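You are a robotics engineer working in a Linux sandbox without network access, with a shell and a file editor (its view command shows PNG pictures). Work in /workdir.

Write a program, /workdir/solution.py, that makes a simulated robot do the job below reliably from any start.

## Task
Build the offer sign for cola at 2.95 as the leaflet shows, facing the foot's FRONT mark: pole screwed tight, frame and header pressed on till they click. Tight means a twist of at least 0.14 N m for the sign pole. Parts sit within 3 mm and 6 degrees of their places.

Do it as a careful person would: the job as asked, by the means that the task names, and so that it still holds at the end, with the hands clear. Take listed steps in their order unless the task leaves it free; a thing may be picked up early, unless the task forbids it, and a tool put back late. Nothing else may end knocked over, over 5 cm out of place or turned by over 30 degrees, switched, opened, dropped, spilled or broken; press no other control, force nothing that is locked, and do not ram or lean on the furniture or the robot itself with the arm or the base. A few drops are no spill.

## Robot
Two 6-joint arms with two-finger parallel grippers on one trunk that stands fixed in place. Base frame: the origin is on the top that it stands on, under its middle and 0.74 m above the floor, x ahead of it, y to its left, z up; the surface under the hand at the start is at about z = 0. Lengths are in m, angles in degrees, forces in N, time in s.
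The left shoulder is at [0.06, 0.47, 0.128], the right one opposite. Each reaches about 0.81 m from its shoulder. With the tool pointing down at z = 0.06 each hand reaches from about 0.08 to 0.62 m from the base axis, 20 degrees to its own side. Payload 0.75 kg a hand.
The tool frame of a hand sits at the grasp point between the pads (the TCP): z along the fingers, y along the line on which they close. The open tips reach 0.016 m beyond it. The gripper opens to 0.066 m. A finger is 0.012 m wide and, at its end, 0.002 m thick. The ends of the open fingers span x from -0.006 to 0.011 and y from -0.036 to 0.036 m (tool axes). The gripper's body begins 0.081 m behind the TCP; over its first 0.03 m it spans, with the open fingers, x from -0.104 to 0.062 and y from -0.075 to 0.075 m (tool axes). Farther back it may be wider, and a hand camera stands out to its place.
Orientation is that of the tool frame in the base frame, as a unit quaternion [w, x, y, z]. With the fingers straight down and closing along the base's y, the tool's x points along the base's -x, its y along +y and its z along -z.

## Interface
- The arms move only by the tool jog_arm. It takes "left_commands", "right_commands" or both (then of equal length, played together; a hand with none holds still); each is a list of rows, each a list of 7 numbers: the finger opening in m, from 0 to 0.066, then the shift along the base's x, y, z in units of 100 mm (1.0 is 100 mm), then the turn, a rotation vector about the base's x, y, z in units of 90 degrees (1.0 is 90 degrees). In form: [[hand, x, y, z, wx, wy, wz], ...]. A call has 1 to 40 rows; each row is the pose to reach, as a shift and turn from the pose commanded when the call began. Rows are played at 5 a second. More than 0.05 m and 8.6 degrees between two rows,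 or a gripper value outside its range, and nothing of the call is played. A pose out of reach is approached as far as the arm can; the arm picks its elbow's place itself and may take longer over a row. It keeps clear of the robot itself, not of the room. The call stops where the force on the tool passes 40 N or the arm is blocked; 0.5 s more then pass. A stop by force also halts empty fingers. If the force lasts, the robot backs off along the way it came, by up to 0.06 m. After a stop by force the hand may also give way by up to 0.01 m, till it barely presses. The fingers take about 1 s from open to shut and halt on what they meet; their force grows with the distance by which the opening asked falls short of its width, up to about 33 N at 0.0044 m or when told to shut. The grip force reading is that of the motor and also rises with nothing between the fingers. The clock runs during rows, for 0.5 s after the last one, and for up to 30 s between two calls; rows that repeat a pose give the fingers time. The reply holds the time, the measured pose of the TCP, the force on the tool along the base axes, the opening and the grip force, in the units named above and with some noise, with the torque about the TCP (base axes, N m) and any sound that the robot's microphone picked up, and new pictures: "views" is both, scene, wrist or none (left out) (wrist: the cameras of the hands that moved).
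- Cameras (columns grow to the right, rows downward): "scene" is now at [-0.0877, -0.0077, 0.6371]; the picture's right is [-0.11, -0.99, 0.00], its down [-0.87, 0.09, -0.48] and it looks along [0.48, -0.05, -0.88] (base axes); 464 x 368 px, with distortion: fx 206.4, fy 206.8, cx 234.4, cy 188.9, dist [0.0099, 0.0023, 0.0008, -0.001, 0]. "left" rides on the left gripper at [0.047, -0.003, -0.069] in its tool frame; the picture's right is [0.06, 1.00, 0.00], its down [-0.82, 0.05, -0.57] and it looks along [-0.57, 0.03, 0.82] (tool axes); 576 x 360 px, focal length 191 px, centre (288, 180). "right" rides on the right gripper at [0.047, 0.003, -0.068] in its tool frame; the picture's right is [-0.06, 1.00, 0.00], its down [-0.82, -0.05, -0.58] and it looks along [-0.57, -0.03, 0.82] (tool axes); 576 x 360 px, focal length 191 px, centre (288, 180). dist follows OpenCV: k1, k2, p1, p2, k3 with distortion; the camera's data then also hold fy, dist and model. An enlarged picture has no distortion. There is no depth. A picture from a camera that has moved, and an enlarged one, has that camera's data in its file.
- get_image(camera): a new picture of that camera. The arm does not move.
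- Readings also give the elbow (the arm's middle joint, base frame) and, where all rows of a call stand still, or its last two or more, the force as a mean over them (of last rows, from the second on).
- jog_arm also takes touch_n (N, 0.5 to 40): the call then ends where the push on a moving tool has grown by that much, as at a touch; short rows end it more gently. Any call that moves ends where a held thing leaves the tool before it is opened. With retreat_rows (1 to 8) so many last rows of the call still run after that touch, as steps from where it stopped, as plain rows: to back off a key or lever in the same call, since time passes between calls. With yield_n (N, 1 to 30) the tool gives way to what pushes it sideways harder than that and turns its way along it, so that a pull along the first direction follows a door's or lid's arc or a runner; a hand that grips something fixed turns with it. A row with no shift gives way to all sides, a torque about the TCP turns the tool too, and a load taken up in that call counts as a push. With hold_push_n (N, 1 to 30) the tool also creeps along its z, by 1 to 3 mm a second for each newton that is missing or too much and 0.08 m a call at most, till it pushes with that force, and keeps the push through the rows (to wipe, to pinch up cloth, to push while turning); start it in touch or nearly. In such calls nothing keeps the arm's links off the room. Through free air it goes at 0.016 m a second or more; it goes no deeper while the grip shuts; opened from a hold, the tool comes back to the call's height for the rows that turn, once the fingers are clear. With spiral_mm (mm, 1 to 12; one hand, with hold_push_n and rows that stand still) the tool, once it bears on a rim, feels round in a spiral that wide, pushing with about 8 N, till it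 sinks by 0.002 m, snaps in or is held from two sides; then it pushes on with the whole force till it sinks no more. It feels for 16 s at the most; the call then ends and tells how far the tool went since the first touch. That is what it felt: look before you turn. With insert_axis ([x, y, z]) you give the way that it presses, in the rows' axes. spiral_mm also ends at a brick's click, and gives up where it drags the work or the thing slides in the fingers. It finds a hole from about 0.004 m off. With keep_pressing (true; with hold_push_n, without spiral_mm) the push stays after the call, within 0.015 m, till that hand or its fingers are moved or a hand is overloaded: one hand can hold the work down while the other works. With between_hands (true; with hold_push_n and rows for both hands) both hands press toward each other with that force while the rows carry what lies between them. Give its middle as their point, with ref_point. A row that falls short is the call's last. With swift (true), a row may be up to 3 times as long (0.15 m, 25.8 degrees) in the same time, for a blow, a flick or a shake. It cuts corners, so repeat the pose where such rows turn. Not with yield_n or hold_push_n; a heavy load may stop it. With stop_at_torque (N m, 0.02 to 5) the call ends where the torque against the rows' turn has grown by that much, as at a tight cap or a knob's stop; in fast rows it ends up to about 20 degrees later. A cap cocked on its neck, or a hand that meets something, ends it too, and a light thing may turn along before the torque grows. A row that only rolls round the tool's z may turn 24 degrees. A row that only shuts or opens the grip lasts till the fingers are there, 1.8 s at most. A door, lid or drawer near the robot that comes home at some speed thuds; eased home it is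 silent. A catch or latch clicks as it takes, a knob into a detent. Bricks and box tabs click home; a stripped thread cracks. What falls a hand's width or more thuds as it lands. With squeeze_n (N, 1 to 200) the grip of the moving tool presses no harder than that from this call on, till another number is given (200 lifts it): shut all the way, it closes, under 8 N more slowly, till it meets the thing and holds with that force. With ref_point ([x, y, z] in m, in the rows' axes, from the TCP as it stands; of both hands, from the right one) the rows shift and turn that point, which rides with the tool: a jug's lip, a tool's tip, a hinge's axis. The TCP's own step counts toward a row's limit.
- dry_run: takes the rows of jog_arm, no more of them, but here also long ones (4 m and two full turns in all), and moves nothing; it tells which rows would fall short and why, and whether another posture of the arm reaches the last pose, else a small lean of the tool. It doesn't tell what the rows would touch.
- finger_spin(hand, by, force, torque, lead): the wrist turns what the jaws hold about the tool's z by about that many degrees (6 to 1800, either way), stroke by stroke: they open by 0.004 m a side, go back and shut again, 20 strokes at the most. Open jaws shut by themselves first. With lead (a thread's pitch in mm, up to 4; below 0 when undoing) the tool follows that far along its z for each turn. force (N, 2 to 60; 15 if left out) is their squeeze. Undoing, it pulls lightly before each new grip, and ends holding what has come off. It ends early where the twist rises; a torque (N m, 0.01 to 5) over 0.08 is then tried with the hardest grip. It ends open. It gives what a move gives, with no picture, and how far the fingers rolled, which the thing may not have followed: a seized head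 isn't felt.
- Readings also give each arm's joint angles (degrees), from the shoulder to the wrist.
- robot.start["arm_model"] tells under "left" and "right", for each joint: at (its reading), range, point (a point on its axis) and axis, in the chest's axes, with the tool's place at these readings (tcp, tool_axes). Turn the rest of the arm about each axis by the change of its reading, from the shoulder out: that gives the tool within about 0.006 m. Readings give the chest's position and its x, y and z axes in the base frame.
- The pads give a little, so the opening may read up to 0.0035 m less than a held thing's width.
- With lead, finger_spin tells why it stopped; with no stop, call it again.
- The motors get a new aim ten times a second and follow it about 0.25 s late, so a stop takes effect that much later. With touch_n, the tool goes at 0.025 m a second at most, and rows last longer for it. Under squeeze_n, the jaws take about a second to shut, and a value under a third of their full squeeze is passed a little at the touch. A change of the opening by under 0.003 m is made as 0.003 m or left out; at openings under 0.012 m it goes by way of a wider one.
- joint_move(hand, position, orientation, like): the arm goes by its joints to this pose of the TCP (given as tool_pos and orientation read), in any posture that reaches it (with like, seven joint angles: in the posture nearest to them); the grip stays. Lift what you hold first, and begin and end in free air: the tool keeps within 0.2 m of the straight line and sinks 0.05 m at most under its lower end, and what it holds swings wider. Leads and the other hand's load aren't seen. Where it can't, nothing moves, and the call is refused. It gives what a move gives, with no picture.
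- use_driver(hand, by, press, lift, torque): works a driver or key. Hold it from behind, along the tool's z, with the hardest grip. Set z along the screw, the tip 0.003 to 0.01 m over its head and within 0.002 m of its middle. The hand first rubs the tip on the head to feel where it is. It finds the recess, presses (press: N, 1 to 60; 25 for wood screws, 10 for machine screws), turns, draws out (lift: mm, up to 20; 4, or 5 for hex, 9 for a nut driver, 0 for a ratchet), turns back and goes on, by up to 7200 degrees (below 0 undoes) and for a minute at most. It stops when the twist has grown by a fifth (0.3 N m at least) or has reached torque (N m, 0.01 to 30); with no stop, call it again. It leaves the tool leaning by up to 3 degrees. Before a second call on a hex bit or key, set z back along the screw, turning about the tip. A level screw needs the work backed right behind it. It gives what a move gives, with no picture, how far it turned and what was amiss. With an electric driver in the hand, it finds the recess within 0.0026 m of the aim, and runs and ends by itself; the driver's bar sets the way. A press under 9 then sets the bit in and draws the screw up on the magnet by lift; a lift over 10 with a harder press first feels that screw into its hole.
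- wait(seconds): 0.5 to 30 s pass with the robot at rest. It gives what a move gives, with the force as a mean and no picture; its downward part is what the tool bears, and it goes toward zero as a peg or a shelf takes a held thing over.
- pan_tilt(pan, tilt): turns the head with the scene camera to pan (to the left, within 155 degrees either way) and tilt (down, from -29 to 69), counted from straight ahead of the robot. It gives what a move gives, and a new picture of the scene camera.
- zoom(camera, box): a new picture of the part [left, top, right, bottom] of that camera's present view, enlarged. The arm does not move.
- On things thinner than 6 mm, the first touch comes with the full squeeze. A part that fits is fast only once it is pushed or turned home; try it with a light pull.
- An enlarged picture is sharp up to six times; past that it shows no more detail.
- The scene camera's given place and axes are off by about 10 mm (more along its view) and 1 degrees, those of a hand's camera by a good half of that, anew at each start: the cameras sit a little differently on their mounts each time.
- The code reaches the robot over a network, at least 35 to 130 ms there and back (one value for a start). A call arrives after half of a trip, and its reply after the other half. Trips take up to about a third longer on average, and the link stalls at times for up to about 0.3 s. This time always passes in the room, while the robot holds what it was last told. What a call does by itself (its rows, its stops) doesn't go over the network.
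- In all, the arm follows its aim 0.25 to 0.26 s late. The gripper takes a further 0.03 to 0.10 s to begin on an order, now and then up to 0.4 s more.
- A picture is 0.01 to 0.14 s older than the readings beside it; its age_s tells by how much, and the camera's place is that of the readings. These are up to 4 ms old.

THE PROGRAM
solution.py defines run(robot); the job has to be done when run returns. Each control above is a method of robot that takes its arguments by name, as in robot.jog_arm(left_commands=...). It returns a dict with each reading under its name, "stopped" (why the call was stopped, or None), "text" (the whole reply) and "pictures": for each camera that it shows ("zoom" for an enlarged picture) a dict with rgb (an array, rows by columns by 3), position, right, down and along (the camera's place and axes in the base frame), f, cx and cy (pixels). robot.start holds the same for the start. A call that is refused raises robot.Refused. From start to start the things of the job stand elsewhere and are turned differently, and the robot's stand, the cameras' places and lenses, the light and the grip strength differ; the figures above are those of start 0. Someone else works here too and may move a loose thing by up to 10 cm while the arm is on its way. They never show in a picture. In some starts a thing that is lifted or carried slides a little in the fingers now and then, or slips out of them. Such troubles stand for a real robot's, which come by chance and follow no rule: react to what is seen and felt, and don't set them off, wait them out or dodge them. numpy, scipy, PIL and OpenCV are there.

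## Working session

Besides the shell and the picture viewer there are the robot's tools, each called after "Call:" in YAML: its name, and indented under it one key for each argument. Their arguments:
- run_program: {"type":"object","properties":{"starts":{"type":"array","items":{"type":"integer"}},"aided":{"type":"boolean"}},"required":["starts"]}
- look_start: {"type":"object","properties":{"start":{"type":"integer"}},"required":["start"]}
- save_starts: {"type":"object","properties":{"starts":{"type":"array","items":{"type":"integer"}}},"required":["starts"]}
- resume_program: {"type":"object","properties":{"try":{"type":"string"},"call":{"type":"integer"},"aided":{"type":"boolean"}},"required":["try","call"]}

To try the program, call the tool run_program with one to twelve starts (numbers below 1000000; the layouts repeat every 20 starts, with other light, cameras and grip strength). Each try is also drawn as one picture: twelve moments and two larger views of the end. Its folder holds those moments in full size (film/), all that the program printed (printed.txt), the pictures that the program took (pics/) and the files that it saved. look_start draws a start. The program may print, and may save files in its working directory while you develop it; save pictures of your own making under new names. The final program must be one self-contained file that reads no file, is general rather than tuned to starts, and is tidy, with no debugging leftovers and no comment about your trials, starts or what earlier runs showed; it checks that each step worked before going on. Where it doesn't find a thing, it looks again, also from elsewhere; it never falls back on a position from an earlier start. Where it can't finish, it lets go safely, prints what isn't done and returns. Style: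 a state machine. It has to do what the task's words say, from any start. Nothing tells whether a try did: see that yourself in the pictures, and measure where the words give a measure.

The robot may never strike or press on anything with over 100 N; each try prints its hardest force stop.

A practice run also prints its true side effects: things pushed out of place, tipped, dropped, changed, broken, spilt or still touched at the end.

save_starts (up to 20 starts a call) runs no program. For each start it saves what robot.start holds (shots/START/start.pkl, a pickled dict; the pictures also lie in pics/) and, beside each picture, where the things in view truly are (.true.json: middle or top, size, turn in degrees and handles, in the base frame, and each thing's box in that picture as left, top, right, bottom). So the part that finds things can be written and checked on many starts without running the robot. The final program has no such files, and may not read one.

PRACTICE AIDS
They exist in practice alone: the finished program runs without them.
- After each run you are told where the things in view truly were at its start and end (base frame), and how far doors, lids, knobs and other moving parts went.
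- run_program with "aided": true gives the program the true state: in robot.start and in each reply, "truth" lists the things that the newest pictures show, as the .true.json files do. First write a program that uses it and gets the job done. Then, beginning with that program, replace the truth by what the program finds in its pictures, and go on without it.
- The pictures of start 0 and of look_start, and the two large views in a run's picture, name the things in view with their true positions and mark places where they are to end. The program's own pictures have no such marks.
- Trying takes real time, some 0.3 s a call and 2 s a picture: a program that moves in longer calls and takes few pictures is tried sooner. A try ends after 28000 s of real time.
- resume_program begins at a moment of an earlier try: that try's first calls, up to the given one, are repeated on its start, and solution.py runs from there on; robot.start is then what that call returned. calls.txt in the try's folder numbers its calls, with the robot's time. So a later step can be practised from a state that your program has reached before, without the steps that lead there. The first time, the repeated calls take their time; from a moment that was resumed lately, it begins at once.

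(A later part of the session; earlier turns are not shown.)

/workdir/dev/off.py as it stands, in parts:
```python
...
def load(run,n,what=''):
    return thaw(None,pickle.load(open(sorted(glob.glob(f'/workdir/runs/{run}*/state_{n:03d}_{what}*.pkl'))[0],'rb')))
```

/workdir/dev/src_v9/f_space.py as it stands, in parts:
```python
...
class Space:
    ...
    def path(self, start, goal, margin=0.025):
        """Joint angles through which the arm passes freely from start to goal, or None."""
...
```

View /workdir/pics/m.png

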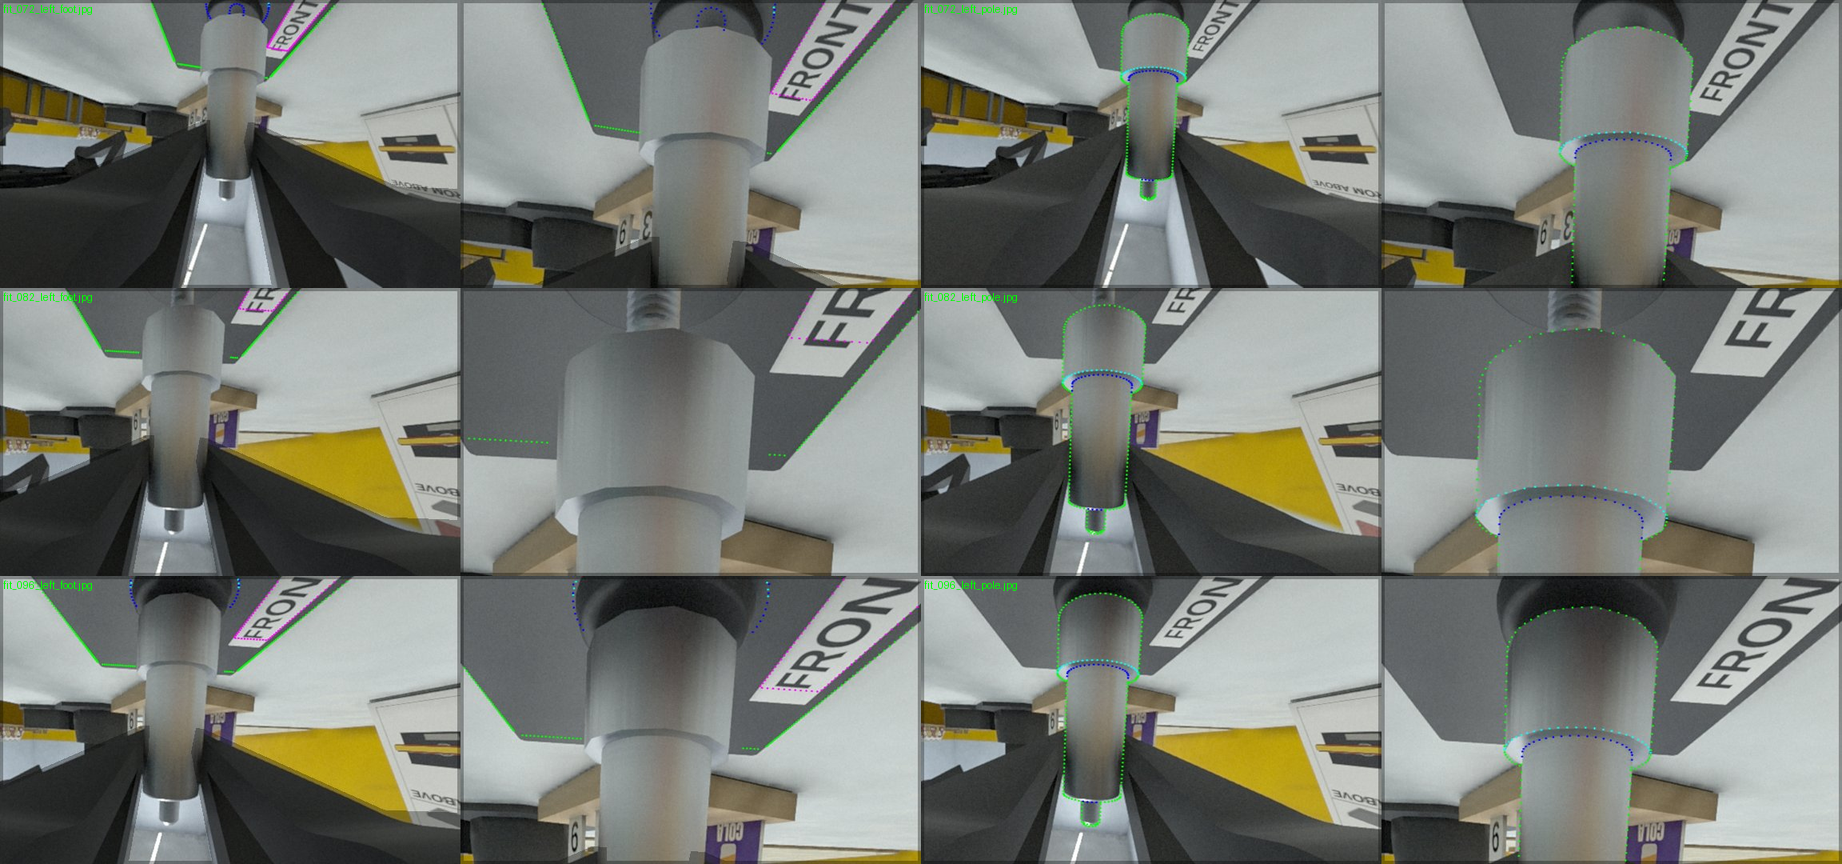

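```bash
cd /workdir && export OMP_NUM_THREADS=1 OPENBLAS_NUM_THREADS=1 && du -sh runs; ls runs | wc -l; cat > dev/t_stat.py <<'EOF'
import glob,pickle,re,sys,numpy as np,os
rows=[]
for d in sorted(glob.glob('runs/0[234]*_start*')):
    try: L=open(d+'/printed.txt').read().split('\n')
    except: continue
    state=''
    for l in L:
        if l.startswith('== '): state=' '.join(l.split()[1:3])
        m=re.match(r'\s+#(\d+) (\w+) sees (pole|foot): q ([\d.-]+) off \[(.*?)\] chi (\d+) ?(.*)',l)
        if m and m[2]!='scene':
            f=f'{d}/fit_{int(m[1]):03d}_{m[3]}.pkl'
            if not os.path.exists(f): continue
            q=float(m[4])
            if (m[3]=='pole' and q<0.55 and q>0) or (m[3]=='foot' and state=='mount pole' and 0.3<q<0.8):
                try: cov=pickle.load(open(f,'rb'))[5]
                except Exception as e: continue
                print(d[5:],m[1],m[2],m[3],state,'q',q,'sd %.1f'%(1e3*np.sqrt(np.diag(cov)[:3].max())),'off',np.round([float(x) for x in m[5].split()[:3]]),m[7])
EOF
python3 dev/t_stat.py > /tmp/st.txt; wc -l /tmp/st.txt; awk '$4=="pole" && $10>4' /tmp/st.txt | cut -c1-150 | tail -40; echo; awk '$4=="foot" && $10>6' /tmp/st.txt | cut -c1-150 | tail -30
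```

```text
24G	runs
82
156 /tmp/st.txt
033_start118 111 left pole pick pole q 0.45 sd 8.9 off [ 0.  0. -0.] 
033_start118 121 left pole pick pole q 0.43 sd 9.4 off [-0. -0.  0.] 
033_start118 134 left pole pick pole q 0.44 sd 9.5 off [ 0.  0. -1.] 
033_start118 144 left pole pick pole q 0.45 sd 9.6 off [ 0.  0. -0.] 
033_start118 154 left pole pick pole q 0.46 sd 9.7 off [-0. -0. -0.] 
033_start118 164 left pole pick pole q 0.43 sd 9.7 off [2. 1. 2.] 
036_start112 23 left pole pick pole q 0.54 sd 16.4 off [-1. -0.  9.] 
037_start112 23 left pole pick pole q 0.52 sd 16.4 off [-1.  0.  8.] 
039_start101 156 left pole pick pole q 0.15 sd 4.2 off [-1.  1. -3.] REJECTED
039_start103 141 right pole pick pole q 0.47 sd 11.7 off [  3.   0. -10.] SLID1 from q 0.29
039_start103 250 right pole pick pole q 0.53 sd 4.3 off [0. 3. 0.] 
044_start200 99 right pole mount pole q 0.51 sd 11.5 off [1. 6. 1.] SLID1 from q 0.20
044_start207 46 left pole mount pole q 0.36 sd 18.8 off [19. 24. -0.] 
044_start207 58 left pole mount pole q 0.38 sd 9.0 off [-9. -7.  3.] SLID1 from q 0.22

023_start13 39 right foot mount pole q 0.68 sd 17.7 off [ 3. -1. -9.] 
024_start22 55 left foot mount pole q 0.58 sd 8.5 off [-1.  2.  2.] REJECTED
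024_start29 58 left foot mount pole q 0.73 sd 7.8 off [-1.  1.  3.] 
028_start29 65 left foot mount pole q 0.74 sd 7.6 off [1. 2. 6.] 
029_start48 45 left foot mount pole q 0.79 sd 19.4 off [33. -9. 30.] 
032_start51 71 left foot mount pole q 0.48 sd 10.4 off [-10.  -8.  -8.] REJECTED
033_start102 70 left foot mount pole q 0.64 sd 8.0 off [-2.  6.  3.] REJECTED
033_start118 95 left foot mount pole q 0.72 sd 7.5 off [-4. -3. -2.] 
033_start119 73 right foot mount pole q 0.78 sd 17.6 off [  1. -20.  11.] 
042_start36 48 right foot mount pole q 0.71 sd 17.0 off [23.  3. 13.] 
044_start203 46 right foot mount pole q 0.76 sd 16.4 off [22. -1. 18.] 
044_start206 48 left foot mount pole q 0.74 sd 19.0 off [-27.  -4.  -8.] 
044_start207 46 left foot mount pole q 0.6 sd 18.3 off [-14. -12.  -5.] REJECTED
044_start209 69 left foot mount pole q 0.75 sd 8.3 off [-0. -0.  2.] 
```

```bash
cd /workdir && wc -l src/*.py && cat dev/mk.py && cat src/a_geom.py src/b_shapes.py
```

```text
    94 src/a_geom.py
   223 src/b_shapes.py
   222 src/c_vision.py
    45 src/d_arm.py
   100 src/e_world.py
   116 src/f_space.py
   309 src/g_cell.py
   136 src/h_fallen.py
   271 src/i_survey.py
   269 src/j_plan.py
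   406 src/k_job.py
  2191 total
"""mk.py [state.pkl] [extra.py] [state:part to stop at]: builds solution.py from src with the harness"""
import sys,glob,pickle,base64,zlib
s=''.join(open(f).read() for f in sorted(glob.glob('/workdir/src/[a-y]_*.py')))
if 'final' not in sys.argv:
    s+=open('/workdir/dev/dbg.py').read()
    for a in sys.argv[1:]:
        if a.endswith('.pkl'):
            raw=open(a,'rb').read(); s+='BLOB=%r\n'%base64.b64encode(zlib.compress(raw)).decode(); print('resume at call',pickle.loads(raw)['calls'])
        elif a.endswith('.py'): s+=open(a).read()
        else: s+='STOP=%r\n'%(tuple(a.split(':')),)
open('/workdir/solution.py','w').write(s); compile(s,'solution.py','exec')
import contextlib
import functools
import heapq
import itertools
import operator
from collections import namedtuple

import cv2
import numpy as np
from scipy.spatial import ConvexHull
from scipy.spatial.transform import Rotation

MM = 0.001
DEG = np.pi / 180
HANDS = ("left", "right")
OTHER = {"left": "right", "right": "left"}
DOWN = np.diag([-1.0, 1.0, -1.0])
X, Y, Z = np.eye(3)
RANDOM = np.random.default_rng(0)


# ---------------------------------------------------------------- geometry

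def unit(v):
    v = np.asarray(v, float)
    return v / np.maximum(np.linalg.norm(v, axis=-1, keepdims=True), 1e-12)


def rot(v):
    return Rotation.from_rotvec(v).as_matrix()


def rotvec(R):
    return Rotation.from_matrix(R).as_rotvec()


def turn(axis, angle):
    """Rotation matrices about one coordinate axis; angle in radians, one or many."""
    c, s = np.cos(angle), np.sin(angle)
    i, j = (axis + 1) % 3, (axis + 2) % 3
    R = np.zeros(np.shape(angle) + (3, 3))
    R[..., axis, axis] = 1
    R[..., i, i], R[..., j, j], R[..., j, i], R[..., i, j] = c, c, s, -s
    return R


def rx(degrees):
    return turn(0, degrees * DEG)


def ry(degrees):
    return turn(1, degrees * DEG)


def rz(degrees):
    return turn(2, degrees * DEG)


def pose(p=(0, 0, 0), R=np.eye(3)):
    T = np.eye(4)
    T[:3, :3], T[:3, 3] = R, p
    return T


def at(x=0, y=0, z=0, R=np.eye(3)):
    """A pose given in millimetres."""
    return pose(np.array([x, y, z]) * MM, R)


def inv(T):
    return pose(-T[:3, :3].T @ T[:3, 3], T[:3, :3].T)


def apply(T, points):
    """Points carried by one pose, or by each of many."""
    return np.asarray(points) @ np.swapaxes(T[..., :3, :3], -1, -2) + (T[:3, 3] if T.ndim == 2 else T[:, None, :3, 3])


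def offset(T, origin):
    """Shift and rotation vector, in the parent's axes, that take origin to T."""
    return np.r_[T[:3, 3] - origin[:3, 3], rotvec(T[:3, :3] @ origin[:3, :3].T)]


def moved(T, step):
    return pose(T[:3, 3] + step[:3], rot(step[3:]) @ T[:3, :3])


def yaw_of(T):
    return np.arctan2(T[1, 0], T[0, 0]) / DEG


def spread(x, y, z, wx, wy, wz):
    """Standard deviations of a pose, given in millimetres and degrees."""
    return np.array([x * MM, y * MM, z * MM, wx * DEG, wy * DEG, wz * DEG])


# ---------------------------------------------------------------- models of the parts

CREASE, STEP, OUTLINE, MARK = range(4)
DARK = (-1 / 3, -1 / 3, -1 / 3)


class Shape:
    """A solid of boxes (x0 x1 y0 y1 z0 z1 rounding) and upright cylinders (r z0 z1), in mm.

    Wires are further edges (from, to, outward, kind). The tint is the colour direction in
    which the part differs from its background. The hull is what collisions are tested on.
    """

    def __init__(self, boxes=(), cylinders=(), wires=(), tint=None, hull=None, prints=()):
        boxes = np.array(boxes, float).reshape(-1, 7) * MM
        self.lo, self.hi, self.rounding = boxes[:, 0:6:2], boxes[:, 1:6:2], boxes[:, 6]
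        self.cylinders = np.array(cylinders, float).reshape(-1, 3) * MM
        self.wires, self.tint, self.prints, self.samples = wires, tint, prints, {}
        posts = [(-r, r, -r, r, z0, z1) for r, z0, z1 in self.cylinders]
        hull = [*boxes[:, :6], *posts] if hull is None else np.array(hull) * MM
        self.hull = np.reshape(hull, (-1, 3, 2))
        self.corners = np.array([c for box in self.hull for c in itertools.product(*box)] + [np.array(wire[1]) * MM for wire in wires]
                                + [np.array(wire[0]) * MM for wire in wires])

    @property
    def size(self):
        return np.ptp(self.corners, axis=0).max() if len(self.hull) else 0

    def flips(self):
        """The turns about its middle that leave the shape in the same box."""
        extent, middle = np.ptp(self.corners, axis=0), pose((self.corners.min(0) + self.corners.max(0)) / 2)
        turns = [rz(back) @ ry(angle) for back in (0, 180) for angle in (0, 90, 180, 270)]
        return [middle @ at(R=R) @ inv(middle) for R in turns if np.allclose(np.abs(R @ extent), extent)]

    def first_hit(self, eye, points):
        """Where the rays from the eye (0) through the points (1) first meet the solid."""
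        rays = points - eye
        rays = np.where(np.abs(rays) < 1e-9, 1e-9, rays)
        spans = []
        for lo, hi, r in zip(self.lo, self.hi, self.rounding):
            a, b = (lo + 0.3 * r - eye) / rays, (hi - 0.3 * r - eye) / rays
            spans.append((np.minimum(a, b).max(1), np.maximum(a, b).min(1)))
        for r, z0, z1 in self.cylinders + np.array([-0.1, 0.1, -0.1]) * MM:
            square, along = (rays[:, :2] ** 2).sum(1), rays[:, :2] @ eye[:2]
            root = np.sqrt(np.maximum(along ** 2 - square * (eye[:2] @ eye[:2] - r * r), 0))
            a, b = (z0 - eye[2]) / rays[:, 2], (z1 - eye[2]) / rays[:, 2]
            spans.append((np.maximum((-along - root) / square, np.minimum(a, b)),
                          np.minimum((-along + root) / square, np.maximum(a, b))))
        hit = np.full(len(points), np.inf)
        for enter, leave in spans:
            hit = np.where((enter < leave) & (enter > 0), np.minimum(hit, enter), hit)
        return hit

    def ridges(self, step):
        """Points on the edges where two faces meet: place, direction, both normals, rounding."""
        if step not in self.samples:
            rows, axes = [np.zeros((0, 13))], np.eye(3)
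            for lo, hi, r in zip(self.lo, self.hi, self.rounding):
                for a, si, sj in itertools.product(range(3), (-1, 1), (-1, 1)):
                    n1, n2, length = si * axes[(a + 1) % 3], sj * axes[(a + 2) % 3], hi[a] - lo[a] - 2 * r
                    middle = (lo + hi) / 2 + (n1 + n2) * ((hi - lo) / 2 - r)
                    rows.append([[*(middle + axes[a] * length * (f - 0.5)), *axes[a], *n1, *n2, r]
                                 for f in fractions(length / step)])
            for r, z0, z1 in self.cylinders:
                angles = 2 * np.pi * fractions(max(12, 2 * np.pi * r / step))
                rows.append([[r * c, r * s, z, -s, c, 0, c, s, 0, 0, 0, up, 0]
                             for c, s in zip(np.cos(angles), np.sin(angles)) for z, up in ((z0, -1), (z1, 1))])
            self.samples[step] = np.split(np.vstack(rows), [3, 6, 9, 12], axis=1)
        return self.samples[step]

    def edges(self, eye, step):
        """The edge points that the eye sees: place, direction, outward direction and kind."""
        points, along, n1, n2, r = self.ridges(step)
        sight = unit(eye - points)
        faces = ((sight * n1).sum(1) > 0).astype(int) + ((sight * n2).sum(1) > 0)
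        out = unit(np.cross(along, sight))
        out *= np.sign((out * (n1 + n2)).sum(1))[:, None]
        points = points + r * np.where(faces[:, None] == 2, unit(n1 + n2), out)
        found = [[a[faces > 0] for a in (points, along, out, np.where(faces == 2, CREASE, STEP))]]
        lines = [(np.array(a) * MM, np.array(b) * MM, o, kind) for a, b, o, kind in self.wires]
        for (r, z0, z1), side in itertools.product(self.cylinders, (-1, 1)):
            if np.hypot(*eye[:2]) > r:
                o = turn(2, np.arctan2(eye[1], eye[0]) + side * np.arccos(r / np.hypot(*eye[:2])))[:, 0]
                lines.append((o * r + [0, 0, z0], o * r + [0, 0, z1], o, STEP))
        for a, b, o, kind in lines:
            f = fractions(max(2, np.linalg.norm(b - a) / step))[:, None]
            found.append([a + f * (b - a), unit(b - a) + 0 * f, unit(o) + 0 * f, np.full(len(f), kind)])
        points, along, out, kind = (np.concatenate(a) for a in zip(*found))
        seen = self.first_hit(eye, points) > 1 - 0.8 * MM / np.linalg.norm(points - eye, axis=1)
        points, along, out, kind = (a[seen] for a in (points, along, out, kind))
        free = np.isinf(self.first_hit(eye, points + out * 0.8 * MM))
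        return points, along, out, np.where((kind == STEP) & free, OUTLINE, kind)


class Convex:
    """The convex solid round some points."""

    def __init__(self, points):
        self.planes = ConvexHull(points).equations

    def first_hit(self, eye, points):
        slope = (points - eye) @ self.planes[:, :3].T + 1e-12
        crossing = -(self.planes @ np.r_[eye, 1]) / slope
        enter, leave = np.where(slope < 0, crossing, 0).max(1), np.where(slope > 0, crossing, np.inf).min(1)
        return np.where(enter < leave, enter, np.inf)


class Print:
    """A pattern, from light (.) to dark (#), on a face whose pose has x to the right and z up. An exact one serves to measure by."""

    def __init__(self, T, width, height, rows, exact=False):
        ink = np.array([[".-+#".index(c) for c in row] for row in rows.split()], float)
        x, z = np.meshgrid((fractions(ink.shape[1]) - 0.5) * width, (0.5 - fractions(len(ink))) * height)
        self.points, self.normal = apply(T, np.stack([x, 0 * x, z], -1).reshape(-1, 3) * MM), -T[:3, 1]
        self.cell, self.ink, self.exact = min(width / ink.shape[1], height / len(ink)) * MM, ink.ravel(), exact


def fractions(count):
    count = max(1, round(count))
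    return (np.arange(count) + 0.5) / count


def label(x, y0, y1, z):
    """The four edges of a bright label on a dark top."""
    return [((-x, y0, z), (x, y0, z), (0, -1, 0), MARK), ((-x, y1, z), (x, y1, z), (0, 1, 0), MARK),
            ((-x, y0, z), (-x, y1, z), (-1, 0, 0), MARK), ((x, y0, z), (x, y1, z), (1, 0, 0), MARK)]


def fingers(width):
    """The outline of both fingertips as the hand's own camera sees it, in the tool frame."""
    wires = []
    for side in (-1, 1):
        for a, b, out in (((7, 0, 16), (-1.4, 0, 16), (0, -1, 0.5)),
                          ((7.8 + 0.6, 2.7, 13), (7.8 + 4.3, 11.1, -6), (1, 1, 1)),
                          ((-2.2 - 1.4, 0.35, 12), (-2.2 - 12.4, 3.4, -19), (-1, -1, 0))):
            a, b = ((np.array(p) + [0, width / MM / 2, 0]) * [1, side, 1] for p in (a, b))
            wires.append((a, b, np.array(out) * [1, side, 1], OUTLINE))
    return Shape(wires=wires, tint=DARK)


OFFER = """
..............................................................
.+#+#+-###+-##++-###+-#--###--#-.....+###-+##+-###-+##+-####-.
.+#----#-+#-#+..+#-+#+#--#+#--#+....-#+-#-+#-.-#+..+#..-#++#-.
..+#+.-####-###-+#-..-#-+#-#+-#+....-#+-#-+##+-###-+##+-####..
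.-+-#+-#+-.-#+..+#-+#+#-+#+#+-#+....-#+-#-+#..-#+..+#-.-#++#-.
.+#+#++#-..-##+-+#+##+#++#+##-#+--..-#++#-+#..-#+..+#+--#++#-.
..-+-.---...-+--.-+---+---.---+++-...-++-.--...+-..-++------..
"""
DIGITS = """
...---.. ........ ..----.. .------. ........
..####+. ..+##+-. .-#+++-. .+#####. ..+##+..
.+#..+#. .+#--#+. .+#..... .....#+. .-#--++.
.....+#. ..-..+#. .+#-+-.. ....+#.. .+#..+#.
....+#-. ...-+#-. .+####+. ....#-.. .+#-.+#-
...+#-.. ...+##-. .--..+#. ...+#... .-##+##-
..+#-... .....+#- ..-..+#- ..-#+... ..----#-
.+#+---. -##-.+#- .##--##- ..-#---- --+-.+#.
-+#####- -+####+- --####-- --+#---- --####--
-------- ---+++-- -------- -------- ---++---
"""
COLA = """
###----###
###----###
##+-...+##
##+....+##
###----###
#+++++#++#
#--.--#--#
#-+---#--#
#-.-.--.-#
##########
"""
STEPS = """
.----------.................
.-----------................
--...---....--+....--+...-+.
.....---...----...----...-+-
..............-......-+-....
..........-...-###++.-#-....
.-++--....+...-+####.-++++-.
.#####+...-........-.--++++.
....--.-+++++-...-..........
........-----..++++-..++++-.
.................--....---..
-------+-...--.......------.
.-.....-...-..-++---........
...---..++---.+##+++-.......
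.+++++-.----+.+##+++-.++++-.
.++++++.-+---.-++###--++++-.
.---+++.-++++....-...-####+.
..---.....-....##+#+..----..
.-++++-.-++++..---+-........
--.---.....--..............-
"""

# Parts have x along their length, their front toward -y, and their origin under their middle.
NUMBERS = ("two", "three", "five", "seven", "nine")
TILES = ("cola", "tea", *NUMBERS)
WEBS = ((-102, -93.9), (-26.7, -21.7), (11.5, 22.5), (55.7, 60.7), (93.9, 102))
POSTS = ((-101.5, -94.5, -2, 2, 62, 85), (94.5, 101.5, -2, 2, 62, 85))
SHAPES = {
    "leaflet": Shape(hull=[(-210, 210, 11.2 * i, 193, 0, 22.1 * (i + 1)) for i in range(12)],
                     prints=[Print(at(R=rx(-27)) @ at(z=150), 420, 300, STEPS)]),
    "foot": Shape([(-80, 80, -50, 50, 2, 14, 2.8)], [(16.6, 14, 18), (3.75, 18, 30.5)], label(30.35, -44.5, -28.05, 14.3), DARK,
                  prints=[Print(at(0, -33, 14.3, rx(-90)), 60, 24, "### ... ...")]),
    "holder": Shape([(-85, 85, -75, 75, 0, 22, 0)], tint=(0.7, 0.1, -0.8)),
    "frame": Shape([(-102, 102, -12, 12, 0, 18, 0), (-102, 102, 2.5, 6, 18, 62, 0.8), *[(*p, 0.8) for p in POSTS],
                    *[(a, b, -2.4, 2.5, 18, 62, 0.8) for a, b in WEBS],
                    *[(max(a - 2.7, -102), min(b + 2.7, 102), -5.6, -2.4, 18, 62, 0.8) for a, b in WEBS]],
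                   tint=(1, -1.25, 0.25), hull=[(-102, 102, -12, 12, 0, 18), (-102, 102, -6, 6, 18, 62), *POSTS],
                   prints=[Print(at(17, -5.6, 33.5), 21, 21, "### #.# ###")]),
    "header": Shape([(-106, 106, -8, 8, 0, 9, 0), (-106, 106, -8, 8, 7, 38, 1.8)], tint=(0.5, 0.5, -1), hull=[(-106, 106, -8, 8, 0, 38)],
                    prints=[Print(at(0, -8, 23.9), 123.7, 27.3, OFFER, True), Print(at(0, 8, 23.9, rz(180)), 123.7, 27.3, OFFER, True),
                            Print(at(R=rx(90)), 180, 15, "...... ###### ......")]),
    "pole": Shape(cylinders=[(14.5, 0, 18), (11, 18, 61.8), (3.6, 61.8, 72.8), (2.6, 72.8, 74)]),
    "cola": Shape([(-33, 33, -2, 2, 0, 66, 0)], prints=[Print(at(0, -2, 28), 40, 40, COLA)]),
    "tea": Shape([(-33, 33, -2, 2, 0, 66, 0)]),
    **{name: Shape([(-16, 16, -2, 2, 0, 66, 0)], prints=[Print(at(0, -2, 27), 24, 30, " ".join(DIGITS.split()[i::5]))])
       for i, name in enumerate(NUMBERS)},
}
```

```bash
cd /workdir && cat src/c_vision.py src/d_arm.py
```

```text
# ---------------------------------------------------------------- fitting models to pictures

def read_camera(picture):
    U, _, Vt = np.linalg.svd(np.array([picture["right"], picture["down"], picture["along"]], float).T)
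    return pose(picture["position"], U @ Vt)


class View:
    """A picture without distortion, with its camera's pose and the things that block its sight."""

    def __init__(self, picture, T, blockers=()):
        self.rgb, self.T, self.blockers = picture["rgb"], T, blockers
        self.f, self.centre = picture["f"], np.array([picture["cx"], picture["cy"]]) - 0.5
        self.image = cv2.GaussianBlur(self.rgb.astype(np.float32), (0, 0), 0.7)
        self.mask = np.zeros(self.rgb.shape[:2], np.uint8)
        self.mask[4:-4, 4:-4] = 1
        self.novelty, self.depths, self.faint = np.ones(self.mask.shape, np.float32), None, 5

    def project(self, points):
        Q = (points - self.T[:3, 3]) @ self.T[:3, :3]
        return Q[..., :2] / np.maximum(Q[..., 2:], 1e-3) * self.f + self.centre, Q[..., 2]

    def pixels(self, uv):
        """Rows and columns, kept within the picture."""
        return tuple(np.clip(uv[..., 1 - i], 0, self.mask.shape[i] - 1).astype(int) for i in (0, 1))

    def rays(self, uv):
        return np.c_[(uv - self.centre) / self.f, np.ones(len(uv))] @ self.T[:3, :3].T

    def ground(self, uv, height):
        """Where the rays through these pixels meet a level plane."""
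        rays = self.rays(uv)
        return self.T[:3, 3] + rays * (height - self.T[2, 3]) / np.minimum(rays[:, 2:], -0.05)

    def sees(self, points):
        """Which of these points lie in the picture and behind no other thing."""
        uv, depth = self.project(points)
        seen = (depth > 0.02) & (self.mask[self.pixels(uv)] > 0)
        for other, T in self.blockers:
            seen[seen] = other.first_hit(apply(inv(T), self.T[:3, 3]), apply(inv(T), points[seen])) > 0.995
        return seen

    def shades(self, design, points):
        """The picture's brightness at these points, blurred to the fineness of a print."""
        uv, depth = self.project(points)
        green = cv2.GaussianBlur(self.image[..., 1], (0, 0), 0.3 * design.cell * self.f / max(np.median(depth), 0.05))
        return cv2.remap(green, uv.astype(np.float32), None, cv2.INTER_LINEAR, borderMode=cv2.BORDER_REPLICATE)

    def likeness(self, design, poses, cells=slice(None)):
        """How well (-1 to 1) the picture shows a print, or some of its cells, for each of many poses of its part."""
        values, ink = self.shades(design, apply(np.array(poses), design.points[cells])), design.ink[cells]
        values -= values.mean(1, keepdims=True)
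        return values @ unit(ink.mean() - ink) / np.sqrt((values ** 2).sum(1) + 16 * len(ink))

    def prints(self, shape, T):
        """The shape's prints that show, each with its visible cells."""
        facing = [design for design in shape.prints if unit(apply(inv(T), self.T[:3, 3]) - design.points.mean(0)) @ design.normal > 0.25]
        shown = [(design, self.sees(apply(T, design.points))) for design in facing]
        return [(design, cells) for design, cells in shown if cells.mean() > 0.6]

    def credit(self, shape, poses):
        """What the prints that show at the first of these poses speak for each of them, or against it."""
        return sum(((0.5 if design.exact else 0.3) * (self.likeness(design, poses, cells) - 0.35)
                    for design, cells in self.prints(shape, poses[0])), np.zeros(len(poses)))

    def derivative(self, T, points, normal):
        """How many pixels the points of a part move along these normals as its pose changes."""
        uv, depth = self.project(apply(T, points))
        gradient = np.c_[normal, -(normal * (uv - self.centre)).sum(1) / self.f] * (self.f / depth[:, None]) @ self.T[:3, :3].T
        return np.c_[gradient, np.cross(points @ T[:3, :3].T, gradient)]

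    def cover(self, points):
        """Leaves out the part of the picture that these points enclose."""
        hull = cv2.convexHull(np.clip(self.project(points)[0], -1e4, 1e4).astype(np.int32))
        cv2.fillConvexPoly(self.mask, hull, 0)

    def trace(self, T, points, along, out):
        """Edge points at one pose or many: their pixel, depth, outward normal and foreshortening."""
        uv, depth = self.project(apply(T, points))
        tangent, outward = (self.project(apply(T, points + d * 1e-4))[0] - uv for d in (along, out))
        length = np.linalg.norm(tangent, axis=-1) * np.maximum(depth, 1e-3) / (1e-4 * self.f)
        normal = unit(tangent[..., ::-1] * [-1, 1])
        return uv, depth, normal * np.sign((normal * outward).sum(-1))[..., None], np.minimum(length, 1)

    def outline(self, shape, T, step):
        """The shape's visible edge points: place, pixel, depth, outward normal, foreshortening, kind."""
        points, along, out, kind = shape.edges(apply(inv(T), self.T[:3, 3]), step)
        uv, depth, normal, length = self.trace(T, points, along, out)
        seen = (length > 0.1) & self.sees(apply(T, points))
        return [a[seen] for a in (points, uv, depth, normal, length, kind)]

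    def explain(self):
        """Maps the depth of the blocking things and makes their edges count for less, and faint ones elsewhere for more."""
        grid = np.mgrid[:self.mask.shape[0]:3, :self.mask.shape[1]:3]
        eye, far = self.T[:3, 3], self.T[:3, 3] + self.rays(grid[::-1].reshape(2, -1).T + 1)
        hits = np.min([shape.first_hit(apply(inv(T), eye), apply(inv(T), far)) for shape, T in self.blockers], axis=0)
        self.depths, self.faint = self.mask * np.kron(np.minimum(hits, 9).reshape(grid.shape[1:]), np.ones((3, 3)))[:len(self.mask), :len(self.mask.T)], 1.5
        for shape, T in self.blockers:
            _, uv, depth, *_ = self.outline(shape, T, 2 * MM)
            for pixel, radius in zip(uv.round().astype(int).tolist(), 1.5 * MM * self.f / depth):
                cv2.circle(self.novelty, pixel, int(radius) + 1, 0.3, -1)
        return self

    def shows(self, uv, depth):
        """A quick form of sees, for a view that is explained."""
        return depth < self.depths[self.pixels(uv)] + 3 * MM

    def edge_maps(self, tint, blur):
        """For each of twelve sectors, how near each pixel is to an edge that faces that way."""
        gy, gx = np.gradient(self.image @ np.float32(DARK if tint is None else tint))
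        size, maps = np.hypot(gx, gy) + 1e-6, []
        strength = self.novelty * size ** 2 / (size ** 2 + self.faint ** 2)
        for c, s in turn(2, np.arange(12) * 30 * DEG)[:, :2, 0].tolist():
            cosine = -(gx * c + gy * s) / size
            response = ((np.abs(cosine) if tint is None else cosine) > 0.92) * strength
            maps.append(cv2.GaussianBlur(cv2.dilate(response, np.ones((blur, blur))), (0, 0), blur))
        return np.where(self.mask > 0, maps, 0.15)


def sector(normal):
    return np.round(np.arctan2(normal[..., 1], normal[..., 0]) / (30 * DEG)).astype(int) % 12


def measure(view, shape, T, reach, step):
    """For each model edge point, how far off the nearest strong edge of the picture lies.

    Rows: the derivative by the pose (6), the distance and the search width in pixels,
    pixels per metre, the edge's strength (0 to 1), its foreshortening and its kind.
    """
    points, uv, depth, normal, length, kind = view.outline(shape, T, step)
    if not len(points):
        return np.zeros((0, 12))
    width = np.maximum(reach * view.f / depth, 1.5)
    half = int(min(2 * width.max() + 6, 60))
    s, profile = np.arange(-half, half + 1), 0
    for aside in (-2, 0, 2):
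        grid = (uv[:, None] + s[:, None] * normal[:, None] + aside * normal[:, None, ::-1] * [-1, 1]).astype(np.float32)
        profile = profile + cv2.remap(view.image, grid, None, cv2.INTER_LINEAR, borderMode=cv2.BORDER_REPLICATE) / 3
    slope = np.gradient(profile, axis=1)
    edge = np.linalg.norm(slope, axis=2) / np.sqrt(3)
    if shape.tint is not None:
        edge[kind == OUTLINE] = np.maximum(-slope[kind == OUTLINE] @ shape.tint, 0)
    edge[kind == MARK] = np.maximum(-slope[kind == MARK].mean(2), 0)
    middle = edge[:, 3:-3]
    peak = np.maximum(middle - np.minimum(edge[:, :-6], edge[:, 6:]), 0) * (middle >= edge[:, 2:-4]) * (middle > edge[:, 4:-2])
    power = peak ** 2 / (peak ** 2 + (1.5 if shape.tint is None else 3) ** 2)
    row, best = np.arange(len(peak)), (power * peak ** 0.25 * np.exp(-0.5 * (s[3:-3] / width[:, None]) ** 2)).argmax(1)
    a, b, c = (edge[row, best + i] for i in (2, 3, 4))
    distance = s[best + 3] + np.clip(0.5 * (a - c) / np.minimum(a - 2 * b + c, -1e-6), -0.5, 0.5)
    strength = power[row, best] * view.novelty[view.pixels(uv + distance[:, None] * normal)]
    return np.c_[view.derivative(T, points, normal), distance, width, view.f / depth, strength, length, kind]


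def measure_print(view, design, cells, T):
    """Rows like those of edges: for each cell of a print, how far off the picture has its shade."""
    points, ink = apply(T, design.points[cells]), design.ink[cells]
    scale = view.f / view.project(points)[1]
    here, right, left, down, up = view.shades(design, points + np.array([0 * X, X, -X, Y, -Y])[:, None] @ view.T[:3, :3].T / scale[:, None])
    slope = np.c_[right - left, down - up] / 2
    size, one = np.linalg.norm(slope, axis=1) + 1e-6, np.ones(len(ink))
    distance = (np.polyval(np.polyfit(ink, here, 1), ink) - here) / size
    strength = max(view.likeness(design, [T], cells)[0], 0) ** 2 * size ** 2 / (size ** 2 + np.mean(size ** 2))
    return np.c_[view.derivative(T, design.points[cells], unit(slope)), distance, design.cell * scale / 2, scale, strength, one, CREASE * one]


class Fit:
    """A shape's pose fitted to pictures under a prior, with its information and its quality."""

    def __init__(self, views, shape, T, expected, prior, reaches, step):
        self.T, self.quality, self.information = T, 0.0, np.zeros((6, 6))
        for reach in reaches:
            rows = np.vstack([measure(view, shape, self.T, reach, step) for view in views]
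                             + [measure_print(views[0], design, cells, self.T) for design, cells in views[0].prints(shape, self.T) if design.exact])
            J, (distance, width, scale, strength, length, kind) = rows[:, :6], rows[:, 6:].T
            main = (kind >= OUTLINE) | (shape.tint is None)
            if length[main].sum() < 6:
                self.quality = 0.0
                return
            weight = strength * length * np.where(main, 0.5, 0.15) / (1 + (0.3 * width) ** 2 + (0.2 * MM * scale) ** 2)
            pull, x = prior @ offset(self.T, expected), np.zeros(6)
            for softness in (1.2, 1.2, 0.6, 0.6, 0.6, 0.6, 0.6):
                w = weight / (1 + ((distance - J @ x) / (softness * width)) ** 2) ** 2
                self.information = J.T @ (J * w[:, None])
                x = np.linalg.solve(self.information + prior, J.T @ (w * distance) - pull)
            self.T = moved(self.T, x)
            match = strength / (1 + ((distance - J @ x) / (0.6 * width)) ** 4)
            self.quality = np.average(match[main], weights=length[main])
        self.quality += views[0].credit(shape, [self.T])[0]


def guesses(view, shape, T, covariance, step, count=3000, keep=6):
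    """Of many poses drawn round T, those whose outline and prints agree best with the picture."""
    points, uv, _, normal, _, kind = view.outline(shape, T, step)
    points, uv, normal, kind = (a[(kind >= OUTLINE) | (shape.tint is None)] for a in (points, uv, normal, np.maximum(kind, OUTLINE)))
    if len(points) < 6:
        return [T]
    steps = np.vstack([np.zeros(6), RANDOM.multivariate_normal(np.zeros(6), covariance, count)])
    poses = np.tile(T, (len(steps), 1, 1))
    poses[:, :3, :3], poses[:, :3, 3] = rot(steps[:, 3:]) @ T[:3, :3], T[:3, 3] + steps[:, :3]
    pixels = view.project(apply(poses, points))[0]
    blur, total = int(np.clip(np.median(np.linalg.norm(pixels - uv, axis=2)) / 8, 1, 6)), view.credit(shape, poses)
    for k in np.unique(kind):
        maps = view.edge_maps(shape.tint if k == OUTLINE else -np.array(DARK), blur)
        total += maps[(sector(normal[kind == k]), *view.pixels(pixels[:, kind == k]))].sum(1) / len(kind)
    return [T, *poses[np.argsort(-total)[:keep]]]


def locate(views, shape, expected, covariance):
    """Finds a shape near its expected pose; the first view shows the most of it."""
    step = 2 * MM if shape.size > 0.1 else MM
    prior = np.linalg.inv(covariance)

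    def merit(fit):
        return fit.quality - 0.004 * offset(fit.T, expected) @ prior @ offset(fit.T, expected)

    starts = guesses(views[0], shape, expected, covariance, 2 * step)
    rough = [Fit(views[:1], shape, T, expected, prior, np.array(reaches) * MM, 2 * step)
             for poses, reaches in ((starts[:3], (4, 3, 2, 1, 0.5)), (starts, (1.5, 1, 0.5))) for T in poses]
    return max((Fit(views, shape, fit.T, expected, prior, np.array([0.7, 0.5, 0.3]) * MM, step)
                for fit in sorted(rough, key=merit)[-2:]), key=merit)


# ---------------------------------------------------------------- the arms

SHOULDER = {"left": np.array([0.06, 0.47, 0.128]), "right": np.array([0.06, -0.47, 0.128])}
UPPER_ARM, FOREARM, HAND_LENGTH = np.array([0.06, 0, 0.3]), 0.3, 0.2
JOINT_RANGE = np.array([[-172, -100, 6, -172, 8, -172], [172, 68, 172, 172, 123, 172]]) * DEG


def links(hand, q):
    """Elbow, wrist and tool pose at joint angles q (one set or many)."""
    q = np.asarray(q)
    R = turn(2, q[..., 0]) @ turn(1, q[..., 1])
    elbow = SHOULDER[hand] + R @ UPPER_ARM
    R = R @ turn(1, q[..., 2])
    wrist = elbow + FOREARM * R[..., 2]
    T = np.zeros(q.shape[:-1] + (4, 4))
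    T[..., :3, :3] = R @ turn(2, q[..., 3]) @ turn(1, q[..., 4]) @ turn(2, q[..., 5])
    T[..., :3, 3], T[..., 3, 3] = wrist + HAND_LENGTH * T[..., :3, 2], 1
    return elbow, wrist, T


def tool_at(hand, q):
    return links(hand, q)[2]


def joints_for(hand, T):
    """Joint angles for tool poses (one or many); a pose out of reach gives a stretched arm."""
    T = np.asarray(T)
    w = T[..., :3, 3] - HAND_LENGTH * T[..., :3, 2] - SHOULDER[hand]
    upper, bend = np.linalg.norm(UPPER_ARM), np.arctan2(UPPER_ARM[0], UPPER_ARM[2])
    d, lean = np.linalg.norm(w, axis=-1), np.arctan2(np.hypot(w[..., 0], w[..., 1]), w[..., 2])
    first = lean - np.arccos(np.clip((upper ** 2 + d * d - FOREARM ** 2) / (2 * upper * d), -1, 1))
    second = lean + np.arccos(np.clip((FOREARM ** 2 + d * d - upper ** 2) / (2 * FOREARM * d), -1, 1))
    swing = np.arctan2(w[..., 1], w[..., 0])
    M = np.swapaxes(turn(2, swing) @ turn(1, second), -1, -2) @ T[..., :3, :3]
    return np.stack([swing, first - bend, second - first + bend, np.arctan2(M[..., 1, 2], M[..., 0, 2]),
                     np.arccos(np.clip(M[..., 2, 2], -1, 1)), np.arctan2(M[..., 2, 1], -M[..., 2, 0])], axis=-1)


def ease(q):
    """How far, in degrees, the joints stay inside their ranges, short of a stretched arm and of a wrist over the shoulder."""
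    radius = (turn(1, q[..., 1]) @ UPPER_ARM)[..., 0] + FOREARM * np.sin(q[..., 1] + q[..., 2])
    limits = np.minimum(q - JOINT_RANGE[0], JOINT_RANGE[1] - q).min(-1)
    return np.min([limits, q[..., 2] - 26 * DEG, (radius - 0.07) / FOREARM], axis=0) / DEG
```

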